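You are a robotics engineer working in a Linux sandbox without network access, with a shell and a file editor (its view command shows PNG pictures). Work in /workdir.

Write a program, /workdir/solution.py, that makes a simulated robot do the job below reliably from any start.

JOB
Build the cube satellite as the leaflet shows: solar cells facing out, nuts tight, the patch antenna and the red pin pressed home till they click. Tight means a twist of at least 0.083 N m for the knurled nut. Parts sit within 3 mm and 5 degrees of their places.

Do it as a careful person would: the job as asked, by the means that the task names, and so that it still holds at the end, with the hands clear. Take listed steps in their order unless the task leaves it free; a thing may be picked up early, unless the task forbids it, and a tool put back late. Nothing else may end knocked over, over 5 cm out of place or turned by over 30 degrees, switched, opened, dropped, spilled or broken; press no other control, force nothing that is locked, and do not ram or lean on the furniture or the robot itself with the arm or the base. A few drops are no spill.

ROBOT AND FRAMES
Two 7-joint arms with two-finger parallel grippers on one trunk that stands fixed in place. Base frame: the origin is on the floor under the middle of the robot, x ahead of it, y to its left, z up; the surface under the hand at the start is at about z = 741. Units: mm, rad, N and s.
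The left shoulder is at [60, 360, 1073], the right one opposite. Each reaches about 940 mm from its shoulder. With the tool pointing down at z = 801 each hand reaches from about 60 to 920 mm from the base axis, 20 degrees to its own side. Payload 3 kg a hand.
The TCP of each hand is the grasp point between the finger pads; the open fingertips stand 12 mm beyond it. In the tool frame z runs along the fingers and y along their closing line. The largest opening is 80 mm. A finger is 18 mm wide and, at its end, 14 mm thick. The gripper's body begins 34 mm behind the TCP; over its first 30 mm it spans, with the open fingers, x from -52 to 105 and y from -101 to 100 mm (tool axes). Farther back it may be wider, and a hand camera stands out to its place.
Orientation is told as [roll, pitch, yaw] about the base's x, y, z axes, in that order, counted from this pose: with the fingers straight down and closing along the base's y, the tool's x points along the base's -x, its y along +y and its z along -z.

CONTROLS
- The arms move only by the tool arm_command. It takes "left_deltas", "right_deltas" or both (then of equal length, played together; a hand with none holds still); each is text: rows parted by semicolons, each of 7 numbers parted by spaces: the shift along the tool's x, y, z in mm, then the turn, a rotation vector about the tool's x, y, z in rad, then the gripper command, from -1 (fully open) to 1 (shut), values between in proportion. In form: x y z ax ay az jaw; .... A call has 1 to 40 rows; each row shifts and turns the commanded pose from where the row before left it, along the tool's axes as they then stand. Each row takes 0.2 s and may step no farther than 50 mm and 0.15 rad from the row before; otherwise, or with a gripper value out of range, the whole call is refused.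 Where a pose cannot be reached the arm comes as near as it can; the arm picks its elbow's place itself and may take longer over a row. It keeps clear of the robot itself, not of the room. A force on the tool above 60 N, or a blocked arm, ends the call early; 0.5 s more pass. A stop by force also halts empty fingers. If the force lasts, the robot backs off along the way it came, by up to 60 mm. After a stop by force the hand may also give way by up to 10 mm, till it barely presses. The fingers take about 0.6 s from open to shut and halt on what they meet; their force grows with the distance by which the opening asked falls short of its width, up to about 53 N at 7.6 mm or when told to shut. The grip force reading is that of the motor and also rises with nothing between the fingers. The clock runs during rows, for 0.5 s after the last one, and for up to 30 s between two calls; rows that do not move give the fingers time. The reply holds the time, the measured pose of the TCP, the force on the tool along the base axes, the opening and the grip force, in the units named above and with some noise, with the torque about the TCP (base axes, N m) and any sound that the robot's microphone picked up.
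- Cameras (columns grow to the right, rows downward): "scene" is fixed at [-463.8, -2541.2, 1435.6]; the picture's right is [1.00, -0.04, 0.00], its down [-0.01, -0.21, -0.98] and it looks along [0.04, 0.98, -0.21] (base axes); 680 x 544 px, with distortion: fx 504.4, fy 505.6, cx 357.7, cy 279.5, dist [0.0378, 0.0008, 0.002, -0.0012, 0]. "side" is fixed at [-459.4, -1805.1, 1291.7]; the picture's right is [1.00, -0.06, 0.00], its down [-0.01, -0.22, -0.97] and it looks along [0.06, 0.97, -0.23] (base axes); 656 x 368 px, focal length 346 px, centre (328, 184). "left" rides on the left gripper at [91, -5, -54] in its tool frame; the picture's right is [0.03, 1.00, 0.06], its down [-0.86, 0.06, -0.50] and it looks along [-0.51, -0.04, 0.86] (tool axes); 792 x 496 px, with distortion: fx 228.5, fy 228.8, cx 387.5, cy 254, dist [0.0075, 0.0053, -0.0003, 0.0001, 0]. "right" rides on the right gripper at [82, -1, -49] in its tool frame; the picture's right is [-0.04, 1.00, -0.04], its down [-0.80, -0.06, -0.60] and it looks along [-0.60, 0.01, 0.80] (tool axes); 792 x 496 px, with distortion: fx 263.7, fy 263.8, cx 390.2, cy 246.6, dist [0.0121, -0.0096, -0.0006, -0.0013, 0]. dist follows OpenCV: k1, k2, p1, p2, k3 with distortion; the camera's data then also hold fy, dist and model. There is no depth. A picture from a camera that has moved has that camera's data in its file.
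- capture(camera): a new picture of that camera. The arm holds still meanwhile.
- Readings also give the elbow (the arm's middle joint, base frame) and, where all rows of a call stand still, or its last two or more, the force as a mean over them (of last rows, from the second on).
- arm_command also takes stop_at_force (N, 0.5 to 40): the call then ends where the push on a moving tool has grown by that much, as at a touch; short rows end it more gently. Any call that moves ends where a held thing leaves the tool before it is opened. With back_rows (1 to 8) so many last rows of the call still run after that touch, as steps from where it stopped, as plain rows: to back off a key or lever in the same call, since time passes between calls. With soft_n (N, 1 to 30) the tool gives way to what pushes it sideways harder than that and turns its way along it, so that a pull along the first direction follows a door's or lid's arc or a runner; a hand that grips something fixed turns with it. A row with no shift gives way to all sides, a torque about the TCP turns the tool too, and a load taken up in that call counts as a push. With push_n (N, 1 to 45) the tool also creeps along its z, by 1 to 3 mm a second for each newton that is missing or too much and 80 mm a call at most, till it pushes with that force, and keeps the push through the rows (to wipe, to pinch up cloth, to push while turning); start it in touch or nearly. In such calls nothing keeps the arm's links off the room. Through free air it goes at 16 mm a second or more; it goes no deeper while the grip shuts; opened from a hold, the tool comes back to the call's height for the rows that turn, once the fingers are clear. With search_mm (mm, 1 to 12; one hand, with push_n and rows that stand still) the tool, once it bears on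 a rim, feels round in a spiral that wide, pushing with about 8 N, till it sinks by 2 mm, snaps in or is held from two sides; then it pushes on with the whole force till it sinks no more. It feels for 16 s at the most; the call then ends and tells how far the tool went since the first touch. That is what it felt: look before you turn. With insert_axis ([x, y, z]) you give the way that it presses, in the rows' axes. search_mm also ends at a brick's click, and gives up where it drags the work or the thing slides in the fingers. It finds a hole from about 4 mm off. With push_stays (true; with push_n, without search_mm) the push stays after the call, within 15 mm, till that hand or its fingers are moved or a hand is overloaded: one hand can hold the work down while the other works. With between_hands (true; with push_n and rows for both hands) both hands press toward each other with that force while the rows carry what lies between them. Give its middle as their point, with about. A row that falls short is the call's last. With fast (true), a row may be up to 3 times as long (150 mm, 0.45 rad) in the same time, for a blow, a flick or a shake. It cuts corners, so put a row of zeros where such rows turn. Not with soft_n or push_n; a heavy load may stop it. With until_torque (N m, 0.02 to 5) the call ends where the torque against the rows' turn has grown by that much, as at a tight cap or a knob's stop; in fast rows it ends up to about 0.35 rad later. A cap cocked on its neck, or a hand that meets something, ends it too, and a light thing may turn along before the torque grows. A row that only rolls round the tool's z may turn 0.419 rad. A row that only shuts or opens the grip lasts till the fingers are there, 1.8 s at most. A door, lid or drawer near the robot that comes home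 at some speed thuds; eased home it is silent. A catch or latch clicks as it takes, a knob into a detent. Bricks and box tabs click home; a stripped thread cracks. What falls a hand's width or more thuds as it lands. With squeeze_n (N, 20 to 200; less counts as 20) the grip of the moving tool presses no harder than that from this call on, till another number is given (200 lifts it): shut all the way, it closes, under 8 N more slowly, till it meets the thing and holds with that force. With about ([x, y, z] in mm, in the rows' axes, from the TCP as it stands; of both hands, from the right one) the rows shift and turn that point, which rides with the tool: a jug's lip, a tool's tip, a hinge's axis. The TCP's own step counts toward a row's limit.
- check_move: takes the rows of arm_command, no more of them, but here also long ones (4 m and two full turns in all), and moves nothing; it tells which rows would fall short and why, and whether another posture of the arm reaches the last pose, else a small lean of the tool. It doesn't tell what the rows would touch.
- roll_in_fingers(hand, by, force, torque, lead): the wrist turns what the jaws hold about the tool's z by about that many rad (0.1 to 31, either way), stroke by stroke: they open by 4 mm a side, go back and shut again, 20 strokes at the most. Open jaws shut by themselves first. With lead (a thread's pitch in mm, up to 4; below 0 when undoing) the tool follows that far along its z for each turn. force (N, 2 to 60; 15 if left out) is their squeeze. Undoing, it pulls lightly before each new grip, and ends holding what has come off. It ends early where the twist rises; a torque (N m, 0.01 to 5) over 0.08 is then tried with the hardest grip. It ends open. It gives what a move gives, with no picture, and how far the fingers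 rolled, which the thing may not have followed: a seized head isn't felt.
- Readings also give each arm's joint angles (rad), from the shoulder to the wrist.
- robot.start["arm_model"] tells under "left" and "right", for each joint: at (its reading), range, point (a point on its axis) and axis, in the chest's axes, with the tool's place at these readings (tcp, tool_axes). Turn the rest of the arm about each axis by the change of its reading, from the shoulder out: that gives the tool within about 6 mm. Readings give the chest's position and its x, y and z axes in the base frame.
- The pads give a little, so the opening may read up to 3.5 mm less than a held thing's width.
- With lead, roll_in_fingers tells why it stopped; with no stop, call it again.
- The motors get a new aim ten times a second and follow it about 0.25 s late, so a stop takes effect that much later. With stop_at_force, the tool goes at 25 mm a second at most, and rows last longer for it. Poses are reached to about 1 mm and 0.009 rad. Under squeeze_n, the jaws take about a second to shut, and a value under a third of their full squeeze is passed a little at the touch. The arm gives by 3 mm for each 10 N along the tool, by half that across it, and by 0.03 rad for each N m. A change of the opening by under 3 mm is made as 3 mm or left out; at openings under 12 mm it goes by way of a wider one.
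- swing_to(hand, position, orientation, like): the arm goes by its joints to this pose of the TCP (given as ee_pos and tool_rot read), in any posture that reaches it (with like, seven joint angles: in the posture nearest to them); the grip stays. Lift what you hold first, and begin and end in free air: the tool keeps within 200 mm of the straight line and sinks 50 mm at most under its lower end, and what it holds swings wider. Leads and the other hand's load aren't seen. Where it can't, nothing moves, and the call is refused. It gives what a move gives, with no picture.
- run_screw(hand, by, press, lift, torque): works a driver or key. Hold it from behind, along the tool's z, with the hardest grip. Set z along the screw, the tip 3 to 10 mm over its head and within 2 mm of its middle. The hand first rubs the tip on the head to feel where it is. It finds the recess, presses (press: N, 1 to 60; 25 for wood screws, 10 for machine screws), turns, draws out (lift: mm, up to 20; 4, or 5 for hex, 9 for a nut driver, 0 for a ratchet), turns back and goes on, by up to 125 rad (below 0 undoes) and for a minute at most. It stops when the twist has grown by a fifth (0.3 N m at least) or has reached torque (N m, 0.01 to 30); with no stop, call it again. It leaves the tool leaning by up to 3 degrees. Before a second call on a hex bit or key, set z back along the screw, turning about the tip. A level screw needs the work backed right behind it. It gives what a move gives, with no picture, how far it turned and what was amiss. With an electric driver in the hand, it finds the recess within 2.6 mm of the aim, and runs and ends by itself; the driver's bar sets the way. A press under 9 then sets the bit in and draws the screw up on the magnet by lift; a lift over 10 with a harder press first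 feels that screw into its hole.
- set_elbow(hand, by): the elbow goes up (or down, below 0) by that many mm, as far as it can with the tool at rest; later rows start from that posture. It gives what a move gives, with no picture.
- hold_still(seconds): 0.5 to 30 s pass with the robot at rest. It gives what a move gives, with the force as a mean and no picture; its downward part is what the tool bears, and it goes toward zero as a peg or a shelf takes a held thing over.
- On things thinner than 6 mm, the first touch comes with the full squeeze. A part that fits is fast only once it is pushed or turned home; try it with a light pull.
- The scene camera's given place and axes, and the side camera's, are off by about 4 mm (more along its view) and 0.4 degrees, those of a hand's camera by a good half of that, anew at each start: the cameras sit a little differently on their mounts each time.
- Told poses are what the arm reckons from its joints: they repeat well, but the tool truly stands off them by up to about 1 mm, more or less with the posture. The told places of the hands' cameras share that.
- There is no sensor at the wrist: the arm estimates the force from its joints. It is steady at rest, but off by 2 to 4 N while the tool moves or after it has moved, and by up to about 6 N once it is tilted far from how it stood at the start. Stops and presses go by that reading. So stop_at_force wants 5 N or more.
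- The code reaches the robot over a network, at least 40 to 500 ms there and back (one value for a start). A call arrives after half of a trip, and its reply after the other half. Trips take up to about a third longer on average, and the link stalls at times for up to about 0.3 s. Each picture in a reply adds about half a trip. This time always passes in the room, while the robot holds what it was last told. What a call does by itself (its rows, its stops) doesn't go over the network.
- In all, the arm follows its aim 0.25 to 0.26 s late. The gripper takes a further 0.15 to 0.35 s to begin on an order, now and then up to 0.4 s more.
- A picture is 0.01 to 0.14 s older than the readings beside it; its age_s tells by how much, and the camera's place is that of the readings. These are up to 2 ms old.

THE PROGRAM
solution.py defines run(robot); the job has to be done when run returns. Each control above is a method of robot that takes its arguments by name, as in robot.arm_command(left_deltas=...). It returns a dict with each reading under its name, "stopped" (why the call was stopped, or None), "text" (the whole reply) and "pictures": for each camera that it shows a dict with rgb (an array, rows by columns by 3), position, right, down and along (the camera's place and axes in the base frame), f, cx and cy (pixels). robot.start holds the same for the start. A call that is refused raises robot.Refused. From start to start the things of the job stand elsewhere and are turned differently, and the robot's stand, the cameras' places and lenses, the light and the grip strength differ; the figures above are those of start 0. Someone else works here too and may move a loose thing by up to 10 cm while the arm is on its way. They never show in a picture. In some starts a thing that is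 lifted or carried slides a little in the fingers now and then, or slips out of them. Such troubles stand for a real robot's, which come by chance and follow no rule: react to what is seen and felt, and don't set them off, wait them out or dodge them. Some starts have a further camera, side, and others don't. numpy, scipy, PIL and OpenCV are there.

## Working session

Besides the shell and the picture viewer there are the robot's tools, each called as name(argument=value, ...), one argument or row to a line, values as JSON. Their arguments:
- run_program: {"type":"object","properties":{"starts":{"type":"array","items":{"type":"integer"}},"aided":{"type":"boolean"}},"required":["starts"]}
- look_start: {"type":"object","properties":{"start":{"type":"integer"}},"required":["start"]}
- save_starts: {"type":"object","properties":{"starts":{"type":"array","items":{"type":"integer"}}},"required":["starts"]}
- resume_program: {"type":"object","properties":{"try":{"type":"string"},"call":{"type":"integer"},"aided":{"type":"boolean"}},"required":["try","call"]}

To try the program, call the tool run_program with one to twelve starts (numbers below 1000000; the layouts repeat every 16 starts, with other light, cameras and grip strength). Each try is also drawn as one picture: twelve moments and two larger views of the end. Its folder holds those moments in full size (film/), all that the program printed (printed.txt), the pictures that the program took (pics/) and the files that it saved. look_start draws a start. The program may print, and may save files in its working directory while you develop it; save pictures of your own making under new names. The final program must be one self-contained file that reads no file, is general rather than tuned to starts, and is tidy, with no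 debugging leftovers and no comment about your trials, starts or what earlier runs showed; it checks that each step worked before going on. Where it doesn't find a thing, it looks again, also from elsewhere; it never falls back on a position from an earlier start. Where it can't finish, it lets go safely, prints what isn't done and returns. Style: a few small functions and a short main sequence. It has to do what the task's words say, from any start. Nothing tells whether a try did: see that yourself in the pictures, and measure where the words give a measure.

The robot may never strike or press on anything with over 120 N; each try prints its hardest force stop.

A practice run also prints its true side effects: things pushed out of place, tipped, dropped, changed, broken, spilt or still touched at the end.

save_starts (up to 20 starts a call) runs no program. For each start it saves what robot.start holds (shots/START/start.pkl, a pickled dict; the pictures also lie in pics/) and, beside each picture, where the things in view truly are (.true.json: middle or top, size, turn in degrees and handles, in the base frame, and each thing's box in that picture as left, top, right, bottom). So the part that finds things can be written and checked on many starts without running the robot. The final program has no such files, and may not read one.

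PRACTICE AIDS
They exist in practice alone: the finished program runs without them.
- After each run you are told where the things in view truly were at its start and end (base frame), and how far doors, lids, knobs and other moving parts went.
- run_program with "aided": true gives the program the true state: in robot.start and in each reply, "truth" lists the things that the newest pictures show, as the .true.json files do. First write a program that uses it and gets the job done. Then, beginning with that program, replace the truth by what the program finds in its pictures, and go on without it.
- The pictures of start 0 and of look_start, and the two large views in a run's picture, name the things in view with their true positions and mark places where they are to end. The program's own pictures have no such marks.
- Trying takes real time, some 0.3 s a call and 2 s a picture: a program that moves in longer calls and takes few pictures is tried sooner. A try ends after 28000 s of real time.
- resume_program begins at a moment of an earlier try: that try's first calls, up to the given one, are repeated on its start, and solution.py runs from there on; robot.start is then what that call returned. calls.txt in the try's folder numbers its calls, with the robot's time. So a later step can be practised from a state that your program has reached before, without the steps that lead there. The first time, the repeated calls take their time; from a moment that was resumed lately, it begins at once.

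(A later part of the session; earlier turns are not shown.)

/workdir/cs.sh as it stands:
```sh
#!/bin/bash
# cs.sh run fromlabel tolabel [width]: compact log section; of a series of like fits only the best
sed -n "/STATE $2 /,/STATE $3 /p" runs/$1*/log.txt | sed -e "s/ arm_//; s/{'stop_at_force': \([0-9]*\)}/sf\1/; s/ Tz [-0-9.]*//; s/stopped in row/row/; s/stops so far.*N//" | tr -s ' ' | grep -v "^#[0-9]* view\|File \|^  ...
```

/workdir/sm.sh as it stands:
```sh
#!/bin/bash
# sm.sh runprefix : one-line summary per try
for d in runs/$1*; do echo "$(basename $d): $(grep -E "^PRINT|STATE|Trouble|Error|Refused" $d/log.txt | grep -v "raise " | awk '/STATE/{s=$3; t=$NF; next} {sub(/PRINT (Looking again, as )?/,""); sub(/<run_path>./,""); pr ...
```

```bash
cd /workdir; ./sm.sh 034; ./cs.sh 034_start54 step11 step12 170 | head -150
```

```text
034_start53: [arranged] Trouble: a thing slipped from the fingers; [rack] Trouble: a thing slipped from the fingers; [step17] done; real 3112
034_start54: [step11] STOPPED the nut does not get tight; [step11] Not done: knurled nut; [step11] Not done: knurled nut; [step11] Not done: knurled nut; [step11] Not done: knurled nut; [step11] Not done: red pin; [step11] Not done: patch antenna; real 750
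034_start55: [step15] Trouble: the red pin does not go in; [step15] Trouble: the red pin does not go in; [step15] Trouble: the red pin does not go in; [step15] Trouble: the red pin does not go in; [step15] Trouble: the red pin does not go in; [step15] Trouble: the red pin does not go in; [step15] STOPPED the troubles do not end; [step15] Not done: red pin; [step15] Not done: patch antenna; real 3661
034_start56: [survey] Trouble: the red pin is not in the fingers; [survey] Trouble: the red pin is not where it was expected; [step17] done; real 3642
=== STATE step11 call 269 t 665.4 655.5 real 750
#270 l [ 680.1 9.6 1000.3] F [-0.7 -1.4 1.9] w 79.8 0.1 q0.7,0.6 
#271 l [ 419.6 480.2 1078.9] F [-2.4 -2. 0.9] w 79.8 0.0 q-0.6,0.3 
#272 r [ 728. -439.7 819.2] F [-1.4 0.2 -0.1] w 45.0 0.1 q0.7,-0.2 
 fit 404 follow knurled nut [61] sup 0.69 at [ 727.66 -440.02 753.07] 0.2 moved [-0.01 0.57 0.01] [0. 0. 0.11]
#274 r [ 728.1 -440.4 800.1] F [-0.9 0.3 -0.7] w 22.9 0.0 q0.8,-0.2 
#275 r sf10 [ 727.9 -440.5 775.1] F [-1.5 -0.4 0.2] w 22.9 0.1 q0.8,-0.2 
#276 r {'squeeze_n': 200} [ 727.8 -440.4 775.2] F [-1.5 -0.3 0.3] w 13.5 61.3 q0.8,-0.2 
#277 r [714. 33.4 910.3] F [-1.9 0.1 -0.9] w 13.5 61.3 q0.9,-0.4 
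 fit 406 firm knurled nut [62] sup 0.61 at [714.91 34.91 888.66] -102.2 moved [-0.73 0.5 0.14] [-0.01 -0.02 -0. ]
 fit 408 follow frame [62] sup 0.66 at [679.68 9.5 749.11] -102.2 moved [ 0.31 -0.42 0.03] [ 0. -0. -0.09]
 fit 413 best_slid knurled nut [62] sup 0.72 at [714.48 34.44 889.15] -102.2 moved [-0.19 0.18 3.63] [ 1.31 2.22 -0.01]
#279 l [ 670. 234.9 1009.6] F [-2.6 -1.8 0.4] w 79.8 0.0 q0.3,0.4 
#281 l [ 419.2 480.8 1080.3] F [ 0. -2.3 1.1] w 79.8 0.0 q-0.6,0.3 
 fit 421 watch frame [63] sup 0.55 at [679.68 9.5 749.11] -102.2 moved [-0. 0. 0.] [-0. -0. 0.]
 fit 422 firm knurled nut [62, 63] sup 0.51 at [714.86 34.84 888.71] -102.2 moved [-0.65 0.47 0.19] [-0.01 -0.02 -0. ]
 fit 427 best_slid knurled nut [62, 63] sup 0.64 at [714.4 34.37 889.21] -102.2 moved [-0.1 0.12 3.69] [ 1.36 2.19 -0.01]
#282 r [713.7 34.4 897.6] F [-0.9 -1. -1.1] w 13.5 61.0 q1.0,-0.4 
#283 r sf12 [713.7 34. 880.2] F [-3.4 -3. 7. ] w 13.5 61.3 q1.0,-0.4 
#284 r [713.7 34. 880.2] F [-0.8 -1.1 0.2] w 23.4 0.1 q1.0,-0.4 
#285 r [713.8 33.2 926. ] F [-1.8 0. -1.4] w 23.4 0.0 q0.9,-0.4 
#286 r [713.7 34.5 925.2] F [-1.9 -0.3 -0.6] w 79.6 0.0 q0.9,-0.4 
#287 r [713.5 34.2 914.3] F [-0.9 -0.5 -0.2] w 20.8 0.0 q0.9,-0.3 
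 fit 436 follow frame [64] sup 0.65 at [679.83 9.57 748.94] -102.2 moved [-0.09 0.13 -0.16] [-0. -0. 0.02]
#289 r [713.8 33.5 893.3] F [-1.5 -0.9 -0.7] w 20.8 0.1 q0.9,-0.3 
#290 r sf10 [713.8 34. 877.5] F [-1.4 -1. -0.3] w 20.8 0.0 q0.9,-0.3 
#291 r {'squeeze_n': 20} [713.8 34. 877.6] F [-1.3 -1.1 -0.3] w 13.8 16.7 q0.9,-0.3 
#292 r {'squeeze_n': 20} [713.5 34.3 877.5] F [-1.5 -0.2 -0.3] w 21.1 0.2 q0.9,-0.3 
#293 r [713.5 34.3 877.6] F [-1.6 0.1 -0.6] w 21.1 0.1 q0.9,-0.3 
#294 r [713.5 33.9 916.7] F [-1.4 -0.3 -1.4] w 21.1 0.1 q0.9,-0.3 
#295 r [713.3 33.7 914.2] F [-1.7 -0.8 0.5] w 21.1 0.2 q0.9,-0.3 
 fit 438 follow frame [65] sup 0.64 at [679.81 9.75 748.92] -102.2 moved [-0.17 -0.06 -0.02] [-0. -0. 0.01]
#297 r [713.6 34.3 893.4] F [-1.1 -1.6 -0.5] w 21.1 0.0 q0.9,-0.3 
#298 r sf10 [713.7 34.2 877. ] F [-1.6 -0.6 0.3] w 21.1 0.0 q0.9,-0.3 
#299 r {'squeeze_n': 20} [713.7 34.3 877.2] F [-1.4 -0.5 0.3] w 13.8 16.9 q0.9,-0.3 
#300 r {'squeeze_n': 20} [713.5 34.5 877.3] F [-1.3 -1.2 -0.8] w 21.3 0.0 q0.9,-0.3 
#301 r [713.6 34.5 877.5] F [-1.4 -1.3 -0.5] w 21.3 0.2 q0.9,-0.3 
#302 r [713.8 34.3 916.7] F [-0.9 -0.2 -0.6] w 21.3 0.2 q0.9,-0.3 
#303 r [713.5 34. 914.1] F [-1.3 -1.2 0.8] w 21.3 0.1 q0.9,-0.3 
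 fit 439 follow frame [66] sup 0.67 at [679.76 9.42 748.91] -102.4 moved [ 0.33 0.03 -0.01] [-0. -0. -0.19]
#305 r [713.6 33.6 893.3] F [-1.5 -0.6 -0.3] w 21.3 0.1 q0.9,-0.3 
#306 r sf10 [713.7 33.6 876.7] F [-1.5 0. 0.1] w 21.3 0.1 q0.9,-0.3 
#307 r {'squeeze_n': 20} [713.7 33.7 877. ] F [-1.5 0.1 0. ] w 14.0 16.9 q0.9,-0.3 
#308 r {'squeeze_n': 20} [713.6 34.6 877.2] F [-0.3 -0.7 -0.6] w 21.3 0.1 q0.9,-0.3 
#309 r [713.7 34.1 877. ] F [-0.2 -0.6 -0.5] w 21.3 0.1 q0.9,-0.3 
#310 r [713.8 34.4 916.9] F [-0.9 -0.4 -0.4] w 21.3 0.1 q0.9,-0.3 
#311 r [713.7 33.8 914.4] F [-0.8 0.2 -0.1] w 21.3 0.0 q0.9,-0.3 
 fit 442 follow frame [67] sup 0.65 at [679.76 9.24 748.91] -102.5 moved [0.18 0.04 0. ] [-0. -0. -0.11]
#313 r [713.9 33. 893.3] F [-1. -1.2 -0.8] w 21.3 0.1 q0.9,-0.3 
#314 r sf10 [713.6 33.3 877. ] F [-0.3 -0.8 -1.2] w 21.3 0.0 q0.9,-0.3 
#315 r {'squeeze_n': 20} [713.6 33.4 876.9] F [ 0.2 -0.7 -1.2] w 14.3 17.5 q0.9,-0.3 
#316 r {'squeeze_n': 20} [713.3 34. 877. ] F [-0.3 0. -0.6] w 21.1 0.0 q0.9,-0.3 
#317 r [713.4 33.6 876.8] F [-0.4 -0.3 -0.7] w 21.1 0.0 q0.9,-0.3 
#318 r [713.5 33. 916.7] F [-0.3 -0.5 -1.4] w 21.1 0.2 q0.9,-0.3 
#319 r [713.5 33.1 914.2] F [-1.9 -0.7 -0.8] w 21.1 0.1 q0.9,-0.3 
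 fit 444 follow frame [68] sup 0.65 at [679.99 9.34 748.96] -102.7 moved [-0.14 0.2 0.05] [-0. -0. -0.22]
#321 r [713.5 33.5 892.9] F [-1.2 -1. -0.2] w 21.1 0.0 q0.9,-0.4 
#322 r sf10 [713.5 33. 877.3] F [-1.3 0.1 0.2] w 21.1 0.2 q0.9,-0.3 
#323 r {'squeeze_n': 20} [713.6 32.8 876.4] F [-1.2 0.2 -0.1] w 14.3 17.6 q0.9,-0.3 
#324 r roll {'by': 1.15, 'force': 20, 'torque': 0.13, 'lead': 0.75} [714.1 33.2 876.7] F [-0.1 -0.3 0.4] w 23.1 0.0 q0.9,-0.3 fingers rolled: 1.152 | strokes: 2
#325 r [714. 33.6 877.5] F [-1.1 -0.8 -1.1] w 20.3 0.0 q0.9,-0.1 
#326 r {'squeeze_n': 20} [713.6 33.7 877.3] F [-1.6 0.2 -0.8] w 20.8 0.0 q0.9,-0.1 
#327 r [713.8 33.3 877.5] F [-1.8 0.6 -0.8] w 20.8 0.1 q0.9,-0.1 
#328 r [713.8 33.6 917.2] F [-0.6 -0.5 -0.6] w 20.8 0.1 q0.9,-0.1 
#329 r [714.2 33.5 914.5] F [-1.3 -0.9 -0.7] w 20.8 0.1 q0.9,-0.1 
 fit 445 follow frame [69] sup 0.67 at [679.54 9.39 749.02] -102.7 moved [ 0.05 -0.45 0.06] [-0. -0. -0.06]
#331 r [714.1 32.8 893.8] F [-1.2 -0.6 -0.1] w 20.8 0.1 q0.9,-0.1 
#332 r sf10 [714.1 32.9 877.5] F [-0.8 -1. 0.7] w 20.8 0.1 q0.9,-0.1 
#333 r {'squeeze_n': 20} [714. 33.1 877.6] F [-0.7 -1.1 0.7] w 13.5 16.7 q0.9,-0.1 
#334 r roll {'by': 1.15, 'force': 20, 'torque': 0.13, 'lead': 0.75} [714. 33.2 877.6] F [-1.1 -1.1 0. ] w 22.6 0.1 q0.9,-0.2 fingers rolled: 1.152 | strokes: 2
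#335 r [713.6 32.7 877.7] F [-1. -0.3 -0.3] w 22.6 0.1 q0.9,0.1 
#336 r {'squeeze_n': 20} [713.7 33.6 877.5] F [-0.8 0.2 0.4] w 21.3 0.1 q0.9,0.1 
#337 r [713.7 33.1 877.1] F [-1.1 0.4 0.4] w 21.3 0.0 q0.9,0.1 
#338 r [713.9 33.1 916.5] F [-1.7 -1. 0.3] w 21.3 0.0 q0.9,0.1 
#339 r [713.9 33.3 913.7] F [-0.9 -1. -0.4] w 21.3 0.0 q0.9,0.1 
 fit 448 follow frame [70] sup 0.64 at [679.72 9.51 748.91] -103.2 moved [-0.16 0.15 -0.11] [-0. -0. -0.43]
#341 r [713.9 33.4 893. ] F [-0.4 -0.6 -0.9] w 21.3 0.0 q0.9,0.1 
#342 r sf10 [714.1 33.6 877.4] F [-0.7 0.3 -0.3] w 21.3 0.0 q0.9,0.1 
#343 r {'squeeze_n': 20} [714.1 33.7 877.6] F [-0.6 0.2 -0.3] w 13.5 15.9 q0.9,0.1 
#344 r roll {'by': 1.15, 'force': 20, 'torque': 0.13, 'lead': 0.75} [713.8 33.3 877.3] F [-1. -0.5 -1. ] w 22.9 0.1 q0.9,-0.0 fingers rolled: 1.152 | strokes: 2
#345 r [714.2 33. 876.6] F [-1.3 -0.3 -0.8] w 20.0 0.1 q0.9,0.2 
#346 r {'squeeze_n': 20} [713.6 33.8 877.3] F [-1.1 -0.1 -0.3] w 21.1 0.0 q0.9,0.2 
#347 r [713.7 33.7 876.9] F [-1.2 -0.2 -0.4] w 21.1 0.0 q0.9,0.2 
#348 r [713.9 32.9 916.7] F [-1.6 0.3 -0.3] w 21.1 0.0 q0.9,0.2 
#349 r [713.6 33.2 914.2] F [-1.1 -0.3 0.2] w 21.1 0.1 q0.9,0.2 
 fit 450 follow frame [71] sup 0.66 at [679.3 9.56 748.93] -103.4 moved [ 0.05 -0.42 0.02] [-0. -0. -0.2]
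#351 r [713.4 33. 893.5] F [-1. -0.3 0. ] w 21.1 0.1 q0.9,0.2 
#352 r sf10 [713.4 33. 877.3] F [-1.5 -0.4 1.1] w 21.1 0.1 q0.9,0.2 
#353 r {'squeeze_n': 20} [713.4 33. 877.5] F [-1.6 -0.3 1.1] w 13.8 17.4 q0.9,0.2 
#354 r roll {'by': 1.15, 'force': 20, 'torque': 0.13, 'lead': 0.75} [713.1 33.2 877.4] F [-0.7 -0.8 0.2] w 23.7 0.0 q0.9,-0.0 fingers rolled: 1.152 | strokes: 2
#355 r [713.5 33.2 877.2] F [-0.7 -0.3 -0.3] w 20.8 0.1 q0.9,0.2 
#356 r {'squeeze_n': 20} [714. 32.6 877.1] F [-1.9 -0.3 -0.4] w 21.1 0.1 q0.9,0.2 
#357 r [714.3 33.3 877.2] F [-1.9 -0.2 -0.3] w 21.1 0.0 q0.9,0.2 
#358 r [713.7 33. 916.2] F [-0.4 -0.4 0.1] w 21.1 0.0 q0.9,0.2 
#359 r [714.2 32.9 914.3] F [-1.6 -0.6 0.7] w 21.1 0.2 q0.9,0.2 
 fit 452 follow frame [72] sup 0.66 at [679.84 9.39 748.97] -103.7 moved [0.04 0.56 0.04] [-0. -0. -0.31]
#361 r [714.3 32.9 893.4] F [-1.4 -0.4 -0.3] w 21.1 0.0 q0.9,0.2 
#362 r sf10 [713.9 33.1 877.2] F [-0.6 0. 0.1] w 21.1 0.0 q0.9,0.2 
#363 r {'squeeze_n': 20} [713.9 33. 877.3] F [-0.8 0.2 0.1] w 13.8 16.9 q0.9,0.2 
#364 r roll {'by': 1.15, 'force': 20, 'torque': 0.13, 'lead': 0.75} [713.6 33.1 877.1] F [-1.5 0.2 0.5] w 23.4 0.1 q0.9,0.0 fingers rolled: 1.152 | strokes: 2
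#365 r [714.9 32.1 876.9] F [-1.2 -0.8 0.3] w 20.5 0.1 q0.9,0.2 
#366 r {'squeeze_n': 20} [714.7 32.2 876.9] F [-1.2 -0.5 -1.5] w 21.3 0.1 q0.9,0.2 
#367 r [714.8 32.4 877. ] F [-1.1 -0.4 -1.2] w 21.3 0.0 q0.9,0.2 
#368 r [714.4 32.1 916.7] F [-0.9 -0.9 -0.4] w 21.3 0.0 q0.9,0.2 
#369 r [714.8 32.5 913.7] F [-1.5 -0.9 0.1] w 21.3 0.1 q0.9,0.2 
 fit 454 follow frame [73] sup 0.65 at [680.67 9.38 748.85] -104.4 moved [-0.19 0.81 -0.12] [-0. -0. -0.69]
#371 r [715.9 32.1 893. ] F [-1. -0.5 -0.1] w 21.3 0.0 q0.9,0.2 
#372 r sf10 [715.8 32. 877.7] F [-0.8 -0.4 0.9] w 21.3 0.1 q0.9,0.2 
#373 r {'squeeze_n': 20} [715.6 32.2 877.6] F [-0.8 -0.4 0.8] w 13.8 17.2 q0.9,0.2 
#374 r roll {'by': 1.15, 'force': 20, 'torque': 0.13, 'lead': 0.75} [715.3 32.2 877.4] F [-1.3 -0.7 -0.4] w 23.4 0.0 q0.9,0.0 fingers rolled: 1.152 | strokes: 2
#375 r [715.4 32.4 876.7] F [-1.4 -1.4 -0.1] w 20.5 0.0 q0.9,0.2 
#376 r {'squeeze_n': 20} [715.3 32.4 876.9] F [-1.1 -1. -0.7] w 21.1 0.1 q0.9,0.2 
#377 r [715.3 32.7 877.6] F [-1. -0.8 -0.4] w 21.1 0.0 q0.9,0.2 
#378 r [715.4 33. 916.6] F [-0.6 0.1 -0.1] w 21.1 0.1 q0.9,0.2 
#379 r [715.3 31.6 914.1] F [-1.3 -0.1 -0.7] w 21.1 0.1 q0.9,0.2 
 fit 456 follow frame [74] sup 0.67 at [680.61 9.63 748.82] -104.6 moved [-0.23 -0.12 -0.03] [-0. -0. -0.21]
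#381 r [715.7 32.4 893.5] F [-1.6 -0.1 0.2] w 21.1 0.0 q0.9,0.2 
#382 r sf10 [716. 32.1 877.3] F [-1.4 0.5 0.2] w 21.1 0.1 q0.9,0.2 
#383 r {'squeeze_n': 20} [715.9 32.3 877.3] F [-0.9 0.5 0.3] w 14.0 16.8 q0.9,0.2 
#384 r roll {'by': 1.15, 'force': 20, 'torque': 0.13, 'lead': 0.75} [715.4 32.5 877.4] F [-0.6 -1. 0.1] w 23.7 0.0 q0.9,0.0 fingers rolled: 1.152 | strokes: 2
#385 r [715.6 32.2 876.8] F [-0.7 -1.1 -0.3] w 20.5 0.0 q0.9,0.2 
#386 r {'squeeze_n': 20} [715.3 33. 877.2] F [-1.4 0. -0.4] w 21.1 0.0 q0.9,0.2 
#387 r [715.6 32.6 877.6] F [-1.3 0.3 -0.4] w 21.1 0.1 q0.9,0.2 
#388 r [716.2 32.9 916.2] F [-0.1 -0.1 -0.7] w 21.1 0.2 q0.9,0.2 
#389 r [715.3 32.5 914.3] F [-0.2 -0.8 -0.4] w 21.1 0.1 q0.9,0.2 
 fit 458 follow frame [75] sup 0.64 at [680.46 9.7 748.9 ] -104.7 moved [-0.03 -0.16 0.08] [-0. -0. -0.13]
#391 r [715.5 32.5 893.5] F [-0.5 -0.7 -0.2] w 21.1 0.1 q0.9,0.2 
#392 r sf10 [715.5 32.4 877.4] F [-1.1 -1. 0. ] w 21.1 0.2 q0.9,0.2 
#393 r {'squeeze_n': 20} [715.6 32.1 877.3] F [-0.5 -0.9 -0.6] w 13.8 16.4 q0.9,0.2 
#394 r roll {'by': 1.15, 'force': 20, 'torque': 0.13, 'lead': 0.75} [715. 32.4 877.2] F [-1. -1.3 0. ] w 23.7 0.0 q0.9,0.0 fingers rolled: 1.152 | strokes: 2
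#395 r [715. 32.2 877.3] F [-1.9 0. -1. ] w 20.8 0.0 q0.9,0.2 
#396 r {'squeeze_n': 20} [715.5 32.5 877.4] F [-1.7 -0.4 -1.6] w 21.3 0.0 q0.9,0.2 
#397 r [715.2 32.4 877.2] F [-1.6 -0.7 -1.2] w 21.3 0.1 q0.9,0.2 
#398 r [715.2 32.7 916.8] F [-1.4 -0.8 -1.8] w 21.3 0.0 q0.9,0.2 
#399 r [715.2 32.6 913.5] F [-0.6 -0.7 -0.7] w 21.3 0.0 q0.9,0.2 
 fit 460 follow frame [76] sup 0.66 at [680.51 9.91 748.9 ] -104.8 moved [-0.21 -0.01 0. ] [-0. -0. -0.1]
#401 r [715.6 32.9 892.9] F [-0.6 -0.7 -1.8] w 21.3 0.1 q0.9,0.2 
#402 r sf10 [715.6 32.7 877.1] F [-0.4 -0.5 -0.6] w 21.3 0.1 q0.9,0.2 
#403 r {'squeeze_n': 20} [715.7 32.7 877.1] F [-0.1 -0.5 -0.5] w 13.8 16.2 q0.9,0.2 
#404 r roll {'by': 1.15, 'force': 20, 'torque': 0.13, 'lead': 0.75} [715.9 32.5 877.1] F [-0.3 -0.6 -1. ] w 23.9 0.1 q0.9,0.1 fingers rolled: 1.152 | strokes: 2
#405 r [715. 32.2 877. ] F [-0.8 0. -0.8] w 20.8 0.0 q0.9,0.2 
#406 r {'squeeze_n': 20} [714.6 32.5 877.3] F [-1. -0.4 -0.5] w 21.3 0.0 q0.9,0.2 
#407 r [714.9 32.2 877.3] F [-1. -0.2 -0.5] w 21.3 0.1 q0.9,0.2 
#408 r [714.8 32.1 916. ] F [-1.5 -0.5 0.1] w 21.3 0.0 q0.9,0.2 
#409 r [716. 33.3 913.8] F [-1.3 -1.2 0.4] w 21.3 0.1 q0.9,0.2 
 fit 462 follow frame [77] sup 0.67 at [680.22 10.03 748.84] -104.9 moved [-0.05 -0.31 -0.06] [-0. -0. -0.04]
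#411 r [715.2 32.4 893.3] F [-0.2 -0.4 -0.4] w 21.3 0.1 q0.9,0.2 
#412 r sf10 [714.9 32.4 877.2] F [ 0.2 -0.2 -0.3] w 21.3 0.0 q0.9,0.2 
#413 r {'squeeze_n': 20} [714.9 32.5 877.3] F [ 0. -0.2 -0.4] w 13.8 16.7 q0.9,0.2 
#414 r roll {'by': 1.15, 'force': 20, 'torque': 0.13, 'lead': 0.75} [714.7 32.6 877.2] F [-0.7 -1. -0.6] w 22.9 0.0 q0.9,0.1 fingers rolled: 1.152 | strokes: 2
```

```bash
cd /workdir && for s in 53 55 56; do echo "== $s"; grep -E " roll |STATE step1[1-5]|heard|crack" runs/034_start$s/log.txt | sed -e "s/{.*}//; s/F \[[^]]*\]//; s/\[[^]]*\]//" | tr -s ' ' | cut -c1-170; done; grep -h "squeeze_n': 20}" runs/034_start5[3-6]/log.txt | awk '{for(i=1;i<=NF;i++) if($i=="w") print $(i+2)}' | awk '$1>5' | sort -n | awk '{a[NR]=$1} END{print a[1],a[int(NR/4)],a[int(NR/2)],a[int(3*NR/4)],a[NR]}'
```

```text
== 53
=== STATE step11 call 294 t 758.3 732.0 real 867
#346 r roll Tz -0.21 w 25.0 0.0 q0.9,0.1 fingers rolled: 1.152 | strokes: 2
#356 r roll Tz 0.05 w 24.6 0.0 q0.9,0.1 fingers rolled: 1.152 | strokes: 2
#366 r roll Tz -0.02 w 24.6 0.1 q1.0,0.3 fingers rolled: 0.035 | strokes: 2 | stopped: the twist at the wrist rose to the torque asked for
#368 r roll Tz 0.0 w 24.4 0.0 q1.0,0.3 fingers rolled: 0.035 | strokes: 2 | stopped: the twist at the wrist rose to the torque asked for
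=== STATE step12 call 372 t 764.7 989.3 real 1318
#425 r roll Tz -0.04 w 24.7 0.1 q0.9,0.4 fingers rolled: 1.152 | strokes: 2
#435 r roll Tz -0.05 w 25.0 0.1 q0.9,0.3 fingers rolled: 1.152 | strokes: 2
#445 r roll Tz -0.11 w 24.4 0.0 q0.9,0.5 fingers rolled: 0.035 | strokes: 2 | stopped: the twist at the wrist rose to the torque asked for
#447 r roll Tz 0.0 w 24.4 0.0 q0.9,0.5 fingers rolled: 0.035 | strokes: 2 | stopped: the twist at the wrist rose to the torque asked for
=== STATE step13 call 451 t 1010.2 1222.3 real 1767
#501 r roll Tz -0.09 w 25.0 0.0 q0.8,0.4 fingers rolled: 1.152 | strokes: 2
#511 r roll Tz 0.12 w 25.0 0.1 q0.8,0.4 fingers rolled: 1.152 | strokes: 2
#521 r roll Tz 0.02 w 24.6 0.1 q0.8,0.5 fingers rolled: 0.471 | strokes: 2 | stopped: the twist at the wrist rose to the torque asked for
#523 r roll Tz 0.04 w 24.6 0.1 q0.8,0.6 fingers rolled: 0.035 | strokes: 2 | stopped: the twist at the wrist rose to the torque asked for
=== STATE step14 call 527 t 1010.2 1454.8 real 2258
#577 r roll Tz 0.07 w 25.0 0.0 q0.7,0.2 fingers rolled: 1.152 | strokes: 2
#587 r roll Tz 0.1 w 25.0 0.0 q0.6,0.2 fingers rolled: 1.152 | strokes: 2
#597 r roll Tz 0.23 w 24.4 0.1 q0.7,0.3 fingers rolled: 0.035 | strokes: 2 | stopped: the twist at the wrist rose to the torque asked for
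#599 r roll Tz -0.01 w 24.6 0.1 q0.7,0.3 fingers rolled: 0.297 | strokes: 2 | stopped: the twist at the wrist rose to the torque asked for
=== STATE step15 call 603 t 1010.2 1683.6 real 2783
#643 r arm_ Tz 0.19 w 0.0 43.5 q0.6,-0.0 heard: snap | stopped in row 1 (right hand): FORCE
#663 r arm_ Tz -0.01 w 0.0 34.2 q0.7,-0.0 heard: snap | stopped in row 1 (right hand): FORCE
== 55
=== STATE step11 call 269 t 653.3 619.4 real 768
#324 r roll Tz 0.11 w 24.4 0.0 q0.5,0.2 fingers rolled: 1.152 | strokes: 2
#334 r roll Tz 0.17 w 24.1 0.1 q0.5,0.2 fingers rolled: 1.152 | strokes: 2
#344 r roll Tz 0.05 w 24.4 0.1 q0.5,0.1 fingers rolled: 1.152 | strokes: 2
#354 r roll Tz 0.12 w 24.4 0.0 q0.5,0.2 fingers rolled: 0.279 | strokes: 2 | stopped: the twist at the wrist rose to the torque asked for
#356 r roll Tz -0.1 w 24.1 0.1 q0.5,0.2 fingers rolled: 1.152 | strokes: 2
#366 r roll Tz 0.16 w 24.4 0.1 q0.5,0.1 fingers rolled: 1.152 | strokes: 2
#376 r roll Tz 0.17 w 24.1 0.1 q0.5,0.3 fingers rolled: 0.035 | strokes: 2 | stopped: the twist at the wrist rose to the torque asked for
#378 r roll Tz -0.02 w 23.0 0.1 q0.5,0.3 fingers rolled: 0.035 | strokes: 2 | stopped: the twist at the wrist rose to the torque asked for
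=== STATE step12 call 382 t 680.8 1023.7 real 1575
#435 r roll Tz 0.0 w 24.1 0.1 q0.6,0.4 fingers rolled: 1.152 | strokes: 2
#445 r roll Tz -0.06 w 24.4 0.1 q0.6,0.4 fingers rolled: 1.152 | strokes: 2
#455 r roll Tz -0.02 w 24.1 0.1 q0.6,0.4 fingers rolled: 1.152 | strokes: 2
#465 r roll Tz -0.07 w 23.0 0.1 q0.7,0.6 fingers rolled: 0.035 | strokes: 2 | stopped: the twist at the wrist rose to the torque asked for
#467 r roll Tz 0.08 w 23.0 0.0 q0.7,0.6 fingers rolled: 0.035 | strokes: 2 | stopped: the twist at the wrist rose to the torque asked for
=== STATE step13 call 471 t 1047.9 1300.0 real 2191
#521 r roll Tz 0.06 w 24.4 0.2 q0.7,0.4 fingers rolled: 1.152 | strokes: 2
#531 r roll Tz 0.12 w 24.4 0.1 q0.7,0.4 fingers rolled: 1.152 | strokes: 2
#541 r roll Tz -0.02 w 24.1 0.0 q0.7,0.4 fingers rolled: 1.152 | strokes: 2
#551 r roll Tz -0.05 w 23.2 0.0 q0.7,0.3 fingers rolled: 1.152 | strokes: 3
#561 r roll Tz 0.04 w 23.5 0.0 q0.7,0.5 fingers rolled: 0.035 | strokes: 2 | stopped: the twist at the wrist rose to the torque asked for
#563 r roll Tz 0.05 w 23.2 0.0 q0.7,0.5 fingers rolled: 0.035 | strokes: 2 | stopped: the twist at the wrist rose to the torque asked for
=== STATE step14 call 567 t 1047.9 1614.9 real 2991
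#622 r roll Tz 0.01 w 24.1 0.0 q0.7,0.1 fingers rolled: 1.152 | strokes: 2
#632 r roll Tz 0.04 w 24.4 0.0 q0.7,0.1 fingers rolled: 1.152 | strokes: 2
#642 r roll Tz 0.15 w 24.4 0.1 q0.7,0.1 fingers rolled: 1.152 | strokes: 2
#652 r roll Tz 0.06 w 24.4 0.1 q0.8,0.2 fingers rolled: 0.279 | strokes: 2 | stopped: the twist at the wrist rose to the torque asked for
#654 r roll Tz -0.09 w 24.1 0.0 q0.8,0.3 fingers rolled: 0.035 | strokes: 2 | stopped: the twist at the wrist rose to the torque asked for
=== STATE step15 call 658 t 1639.6 1893.2 real 3661
== 56
=== STATE step11 call 288 t 641.9 633.1 real 832
#341 r roll Tz 0.01 w 25.1 0.1 q0.7,-0.4 fingers rolled: 1.152 | strokes: 2
#351 r roll Tz -0.07 w 25.1 0.1 q0.7,-0.3 fingers rolled: 1.152 | strokes: 2
#361 r roll Tz 0.02 w 24.3 0.1 q0.7,-0.2 fingers rolled: 1.152 | strokes: 2
#371 r roll Tz 0.19 w 24.7 0.1 q0.7,0.0 fingers rolled: 0.035 | strokes: 2 | stopped: the twist at the wrist rose to the torque asked for
#373 r roll Tz 0.17 w 23.6 0.0 q0.7,0.0 fingers rolled: 0.035 | strokes: 2 | stopped: the twist at the wrist rose to the torque asked for
=== STATE step12 call 377 t 648.8 884.4 real 1743
#427 r roll Tz 0.14 w 25.1 0.1 q0.9,0.1 fingers rolled: 1.152 | strokes: 2
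#437 r roll Tz 0.14 w 25.1 0.1 q0.9,0.1 fingers rolled: 1.152 | strokes: 2
#447 r roll Tz 0.02 w 24.3 0.1 q0.9,0.2 fingers rolled: 1.152 | strokes: 2
#457 r roll Tz 0.12 w 24.3 0.0 q0.9,0.4 fingers rolled: 0.035 | strokes: 2 | stopped: the twist at the wrist rose to the torque asked for
#459 r roll Tz -0.01 w 24.3 0.2 q0.9,0.4 fingers rolled: 0.035 | strokes: 2 | stopped: the twist at the wrist rose to the torque asked for
=== STATE step13 call 463 t 648.8 1120.0 real 2270
#516 r roll Tz 0.1 w 25.1 0.1 q0.7,0.2 fingers rolled: 1.152 | strokes: 2
#526 r roll Tz 0.03 w 25.1 0.1 q0.7,0.2 fingers rolled: 1.152 | strokes: 2
#536 r roll Tz -0.05 w 25.1 0.0 q0.7,0.2 fingers rolled: 1.152 | strokes: 2
#546 r roll Tz -0.02 w 24.7 0.0 q0.7,0.4 fingers rolled: 0.035 | strokes: 2 | stopped: the twist at the wrist rose to the torque asked for
#548 r roll Tz 0.01 w 24.7 0.1 q0.7,0.4 fingers rolled: 0.035 | strokes: 2 | stopped: the twist at the wrist rose to the torque asked for
=== STATE step14 call 552 t 1140.0 1368.8 real 2847
#606 r roll Tz 0.1 w 25.1 0.0 q0.9,-0.0 fingers rolled: 1.152 | strokes: 2
#616 r roll Tz 0.04 w 25.1 0.1 q0.9,-0.0 fingers rolled: 1.152 | strokes: 2
#626 r roll Tz 0.01 w 24.7 0.1 q0.9,-0.0 fingers rolled: 1.152 | strokes: 2
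#636 r roll Tz 0.15 w 24.3 0.1 q0.9,0.2 fingers rolled: 0.035 | strokes: 2 | stopped: the twist at the wrist rose to the torque asked for
#638 r roll Tz 0.07 w 24.3 0.1 q0.9,0.2 fingers rolled: 0.035 | strokes: 2 | stopped: the twist at the wrist rose to the torque asked for
=== STATE step15 call 642 t 1385.9 1609.7 real 3395
#682 r arm_ Tz 0.06 w 0.0 39.9 q0.8,0.5 heard: snap | stopped in row 1 (right hand): FORCE
#704 r arm_ Tz 0.02 w 0.0 39.8 q0.8,0.5 heard: snap | stopped in row 1 (right hand): FORCE
15.5 16.9 17.6 18.7 20.5
```

```bash
cd /workdir && ./cs.sh 034_start55 step15 step16 170 | head -60
```

```text
=== STATE step15 call 658 t 1639.6 1893.2 real 3661
#659 r [ 857.9 -376.1 798.6] F [-2.6 -1. -1.2] w 71.1 0.1 q1.1,0.0 
 fit 565 follow red pin [105] sup 0.71 at [ 857.32 -377.29 738.64] -88.5 moved [ 1.13 -0.67 -0. ] [ 0. 0. -4.39]
#661 r [ 857.4 -377.6 778.2] F [-0.8 -0.2 -0.8] w 49.3 0.1 q1.1,-0.0 
#662 r sf10 [ 857.3 -377.3 752.9] F [-1.6 2. -1.1] w 49.3 0.0 q1.2,-0.0 
#663 r {'squeeze_n': 200} [ 857.3 -377.3 752.9] F [-1.5 2. -1.2] w 40.3 48.0 q1.2,-0.0 
#664 r [ 720.2 -530.4 782.3] F [-1.2 0.6 0.3] w 40.3 48.1 q0.8,0.3 
#665 r sf10 [ 720.2 -530. 752.8] F [-1.9 -0.3 -0.2] w 40.3 47.7 q0.9,0.3 
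#666 r [ 720.2 -530. 752.9] F [-1.9 -0.3 -0.2] w 49.3 0.0 q0.9,0.3 
#667 r [ 720.5 -530.1 803.2] F [-2.6 0.2 -1.6] w 49.3 0.1 q0.8,0.3 
#668 r [ 720.5 -530.1 803.1] F [-2.6 0.1 -1.6] w 80.1 0.1 q0.8,0.3 
 fit 567 follow red pin [106] sup 0.71 at [ 721.98 -528.51 738.71] -40.3 moved [0.59 2.41 0.01] [-0. -0. -1.23]
#670 r [ 713.6 -521.3 799.9] F [-3.1 -1.3 -3.1] w 43.1 0.0 q0.7,-0.2 
 fit 569 follow red pin [107] sup 0.55 at [ 723.28 -528.18 738.71] -38.3 moved [ 0.78 1.09 -0. ] [-0. 0. 1.96]
#672 r [ 714.6 -521.6 780.5] F [-3.9 0.8 -3.5] w 21.0 0.1 q0.8,-0.2 
#673 r sf10 [ 714.3 -521.1 754.5] F [-2.5 -0.6 -2.3] w 21.0 0.0 q0.8,-0.2 
#674 r {'squeeze_n': 200} [ 714.3 -521.2 754.5] F [-2.6 -0.6 -2.3] w 11.5 48.1 q0.8,-0.2 
#675 r [688.9 -50.1 902.3] F [-0.7 0.1 1.1] w 11.5 47.8 q0.8,0.7 
 fit 570 firm red pin [108] sup 0.47 at [683.32 -35.72 891.27] -149.2 moved [-0.1 -0.14 -0.01] [-0.01 0. 0.01]
 fit 571 follow frame [108] sup 0.56 at [651.59 -36.24 738.82] 80.8 moved [ 0.35 -0.05 0.51] [-0. 0. 0.03]
#677 l [459.8 82.3 986.7] F [ 0.1 1. -0.1] w 79.5 0.2 q-0.2,0.7 
#679 l [ 420.3 480.7 1078.9] F [1.3 1.2 0.2] w 79.5 0.1 q-0.5,-0.3 
 fit 573 watch frame [109] sup 0.56 at [651.59 -36.24 738.82] 80.8 moved [-0. 0. 0.] [-0. -0. -0.]
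 fit 574 firm red pin [108, 109] sup 0.44 at [683.55 -35.51 891.31] -161.8 moved [-0.15 0.16 -0.11] [-0.03 0.02 0.03]
 fit 575 best_slid red pin [108, 109] sup 0.53 at [683.16 -35.25 892.21] 113.6 moved [ 0.07 -0.13 0.27] [ 0.04 0.18 -0.13]
#680 r [689. -50.2 891.6] F [-1. 0.1 2.4] w 11.5 48.1 q0.8,0.6 
#681 r sf12 [688.2 -49.3 881.2] F [-2.7 1.6 3.8] w 11.5 48.1 q0.9,0.6 row 1 (right hand): FORCE
#682 r [688.3 -49.7 902.5] F [-2. 1.5 0.8] w 11.5 48.3 q0.8,0.6 
 fit 587 firm red pin [110] sup 0.45 at [682.64 -35.52 890.72] -43.4 moved [ 0.25 -0.18 0.19] [ 0.04 -0. -0.04]
 fit 589 follow frame [110] sup 0.55 at [651.68 -36.46 738.71] 80.8 moved [-0.21 -0.13 -0.11] [-0. -0. -0.05]
#684 l [458.7 83.2 987.7] F [ 0.2 0.9 -1.3] w 79.5 0.0 q-0.2,0.7 
#686 l [ 419.3 479.9 1080.4] F [ 0.8 0.5 -1. ] w 79.5 0.0 q-0.6,-0.2 
 fit 590 watch frame [111] sup 0.55 at [651.68 -36.46 738.71] 80.8 moved [0. 0. 0.] [-0. -0. -0.]
 fit 591 firm red pin [110, 111] sup 0.44 at [682.61 -35.6 890.7 ] -51.9 moved [ 0.26 -0.24 0.26] [ 0.05 -0.01 -0.05]
 fit 592 best_slid red pin [110, 111] sup 0.58 at [682.51 -33.85 891.6 ] 107.2 moved [ 0.52 0.3 -0.61] [-0.09 -0.2 0.18]
#687 r [688.4 -51.5 891.5] F [-0.9 2.3 1.5] w 11.5 48.1 q0.8,0.6 
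#688 r sf12 [688.4 -51.8 883.7] F [-1.2 1.7 1.8] w 11.5 48.6 q0.8,0.6 row 1 (right hand): FORCE
#689 r [688.1 -51.7 902.9] F [-0.8 0.8 1.2] w 11.5 47.7 q0.8,0.6 
 fit 604 firm red pin [112] sup 0.54 at [682.74 -36.25 891.54] 173.4 moved [-0.17 0.12 -0.2 ] [-0.02 -0.01 0.01]
 fit 611 follow frame [112] sup 0.55 at [651.49 -36.19 738.76] 80.6 moved [0.24 0.24 0.05] [-0. -0. -0.21]
#691 l [458.1 83.1 986.8] F [-0.7 1.7 -0.5] w 79.5 0.1 q-0.2,0.7 
#693 l [ 419.3 480.7 1080.5] F [0.1 0.9 0.2] w 79.5 0.1 q-0.5,-0.2 
 fit 616 watch frame [113] sup 0.54 at [651.49 -36.19 738.76] 80.6 moved [-0. 0. 0.] [-0. -0. -0.]
 fit 617 firm red pin [112, 113] sup 0.40 at [682.74 -36.24 891.53] 171.9 moved [-0.16 0.12 -0.22] [-0.02 -0.01 0.02]
 fit 621 best_slid red pin [112, 113] sup 0.48 at [682.74 -36.19 891.42] 111.3 moved [-1.92 0.12 0.4 ] [-0.04 0.54 0.05]
#694 r [687.6 -47.9 893.5] F [-0.6 0.2 0.8] w 11.5 48.7 q0.8,0.6 
#695 r [686.9 -48.6 892.6] F [-0.7 0.4 0.9] w 11.5 47.7 q0.8,0.6 
#696 r sf12 [686.7 -48.8 884.1] F [-2.1 2.1 1.2] w 11.5 48.3 q0.8,0.6 row 1 (right hand): FORCE
#697 r [687.8 -50.2 904.9] F [-1.1 0.4 -0.4] w 11.5 47.9 q0.8,0.6 
 fit 630 firm red pin [114] sup 0.55 at [682.31 -36.14 891.71] 168.2 moved [ 0.02 -0.76 0.09] [ 0.22 -0. -0.16]
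 fit 632 follow frame [114] sup 0.57 at [651.76 -36.24 738.64] 80.6 moved [-0. -0.28 -0.12] [-0. -0. -0.]
 fit 638 best_slid red pin [114] sup 0.61 at [683.25 -38.31 890.72] -72.0 moved [-2.92 -0.64 1.69] [ 0.2 -0.72 -0.17]
#699 r [688.8 -51.3 892.2] F [-1.3 0.3 -0.8] w 11.5 48.3 q0.8,0.6 
#700 r sf12 [689.7 -50.8 883. ] F [-0.6 0.1 0.1] w 11.5 48.2 q0.8,0.6 row 1 (right hand): FORCE
#701 r [688.6 -49.5 904.5] F [-1.8 0. 1.2] w 11.5 48.1 q0.8,0.6 
 fit 645 firm red pin [115] sup 0.52 at [682.7 -35.47 891.76] 174.8 moved [-0.03 -0.02 0.02] [ 0.07 -0. -0.06]
 fit 646 follow frame [115] sup 0.58 at [651.4 -35.98 738.73] 80.6 moved [0.2 0.4 0.09] [-0. -0. 0.04]
#703 l [458.4 83.7 986. ] F [-0.9 2.2 -0.3] w 79.5 0.0 q-0.2,0.7 
#705 l [ 419.9 480.1 1080. ] F [ 0.1 0.5 -1.2] w 79.5 0.0 q-0.5,-0.2 
 fit 648 watch frame [116] sup 0.54 at [651.4 -35.98 738.73] 80.6 moved [-0. 0. 0.] [-0. -0. 0.]
```

```bash
cd /workdir && cat ov.py | head -40; python3 ov.py 034_start55 420 4 570 574 c574 575 591 592 617 c617; grep -E "sf12" runs/034_start55/log.txt | tail -36 | sed -e "s/ arm_//; s/{.*}//" | cut -c1-90 | head -0; grep "'stop_at_force': 12" runs/034_start55/log.txt | tail -36 | sed -e "s/ arm_//; s/{.*}//" | tr -s ' ' | cut -c1-80
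```

```text
from dev import *
# ov.py RUN size cols items ; item = fit index (overlay) | vN (whole view) | cN (fit, no marks)
L=runlog(sys.argv[1]); n=int(sys.argv[2]); ims=[]
for a in sys.argv[4:]:
    if a[0]=='v': im=L['view'](int(a[1:])).rgb[::-1,::-1]; h,w=im.shape[:2]; ims.append(cv2.resize(im[:,(w-h)//2:(w+h)//2],(n,n))); continue
    f=L['fits'][int(a.lstrip('c'))]; v=L['view'](f['views'][-1]); v.others=v.others[:1]+[unpack(o) for o in f['others']]; ims.append(overlay(v,[unpack(f['thing'])],size=n,marks=a[0]!='c'))
save('v/t.png',grid(ims,int(sys.argv[3])))
#681 r [688.2 -49.3 881.2] F [-2.7 1.6 3.8] Tz -0.16 w 11.5 48.1 q0.9,0.6 stoppe
#688 r [688.4 -51.8 883.7] F [-1.2 1.7 1.8] Tz -0.13 w 11.5 48.6 q0.8,0.6 stoppe
#696 r [686.7 -48.8 884.1] F [-2.1 2.1 1.2] Tz -0.09 w 11.5 48.3 q0.8,0.6 stoppe
#700 r [689.7 -50.8 883. ] F [-0.6 0.1 0.1] Tz -0.17 w 11.5 48.2 q0.8,0.6 stoppe
#707 r [686.8 -47. 878.7] F [-0.9 1.5 5.4] Tz -0.07 w 11.5 47.6 q0.8,0.6 stopped
#714 r [688.2 -47.6 881.9] F [-1. 2.1 1.5] Tz 0.22 w 11.5 48.0 q0.8,0.6 stopped 
#745 r [688.7 -49.2 879. ] F [-1.1 0.7 3.9] Tz 0.02 w 11.8 48.2 q0.9,0.6 stopped
#753 r [689.2 -50. 881.7] F [-1.5 2. 4.8] Tz 0.11 w 11.8 48.1 q0.9,0.6 stopped i
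#760 r [688.6 -49.2 878.7] F [-1.8 1.7 4.8] Tz -0.04 w 11.8 48.2 q0.9,0.6 stoppe
#767 r [689.2 -51.8 877.9] F [-1. 0.6 5.5] Tz 0.1 w 11.8 48.1 q0.9,0.7 stopped i
#774 r [688.8 -50.9 880.6] F [-1.6 0.3 3.1] Tz -0.14 w 11.8 47.9 q0.9,0.7 stoppe
#781 r [689.9 -50.4 881.4] F [-0.2 -0.4 2.4] Tz 0.07 w 11.8 47.6 q0.9,0.7 stoppe
#810 r [688.5 -50.8 880.5] F [-0.6 1.1 0.4] Tz -0.04 w 11.8 48.2 q0.9,0.7 stoppe
#817 r [688.9 -51. 880.5] F [0.1 1.4 3.6] Tz 0.03 w 11.8 48.3 q0.9,0.7 stopped i
#824 r [689. -50. 881.4] F [0.7 0.7 2.1] Tz 0.18 w 11.8 48.3 q0.9,0.7 stopped in
#832 r [689.1 -51.4 881. ] F [-1.7 1.9 4.3] Tz -0.02 w 11.8 48.0 q0.9,0.7 stoppe
#839 r [689.1 -51.7 877.8] F [-0.9 1.2 5. ] Tz 0.05 w 11.8 48.4 q0.9,0.7 stopped
#846 r [689.8 -51.2 881. ] F [-1. 0.1 3.6] Tz 0.12 w 11.8 48.7 q0.9,0.7 stopped 
#875 r [689.6 -51.4 878.4] F [-0.7 -1. 4.6] Tz -0.05 w 11.8 48.1 q0.9,0.8 stoppe
#882 r [689.6 -51.6 878.5] F [-1.4 0.5 4.7] Tz -0.03 w 11.8 48.1 q0.9,0.8 stoppe
#889 r [689.1 -51.2 880.7] F [ 0. -0.4 2.2] Tz -0.02 w 11.8 47.7 q0.9,0.8 stoppe
#896 r [689.4 -51.8 878.5] F [-0.5 0.3 4.3] Tz 0.08 w 11.8 48.5 q1.0,0.8 stopped
#903 r [689.3 -51.5 878.5] F [-2. 0. 5.2] Tz -0.09 w 11.8 48.0 q1.0,0.8 stopped 
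#910 r [689.9 -50.9 881.6] F [0. 0.4 1.8] Tz 0.11 w 11.8 47.9 q0.9,0.8 stopped i
#939 r [688.9 -49.7 878.7] F [-0.5 0.1 5.8] Tz 0.14 w 11.8 48.0 q0.9,0.8 stopped
#946 r [688.7 -49.3 881.5] F [-0.1 0.9 2.3] Tz 0.08 w 11.8 48.0 q0.9,0.8 stopped
#953 r [688.5 -49.1 881.3] F [-2.2 -0.3 2. ] Tz -0.09 w 11.8 48.1 q0.9,0.8 stopp
#960 r [688.6 -49.3 881.1] F [-1.7 1.6 0.7] Tz -0.1 w 11.8 47.9 q0.9,0.8 stopped
#967 r [687.2 -49. 882.9] F [-0.2 -0.1 3. ] Tz -0.01 w 11.8 48.2 q1.0,0.8 stoppe
#974 r [689.6 -48.7 884. ] F [-0.2 -0.4 2.2] Tz 0.01 w 11.8 47.7 q0.9,0.8 stoppe
#1003 r [688.6 -50.6 880.6] F [-1.5 0.8 1.9] Tz -0.07 w 11.8 47.9 q1.0,0.8 stopp
#1010 r [688.9 -49.8 881. ] F [0.4 0.7 0.8] Tz 0.03 w 11.8 48.1 q1.0,0.8 stopped
#1017 r [688.8 -48.1 881.6] F [-0.1 0.6 1.8] Tz -0.08 w 11.8 48.1 q0.9,0.8 stopp
#1024 r [689.3 -51.1 878.2] F [ 0.8 -0.6 5.7] Tz 0.0 w 11.8 48.2 q1.0,0.8 stoppe
#1031 r [688.8 -50.9 874.9] F [-0.6 -0.9 -2.1] Tz -0.05 w 11.8 48.1 q1.0,0.8 sto
#1038 r [688.9 -48.9 881. ] F [-1.8 -0.7 2.6] Tz -0.22 w 11.8 47.8 q1.0,0.8 stop
```

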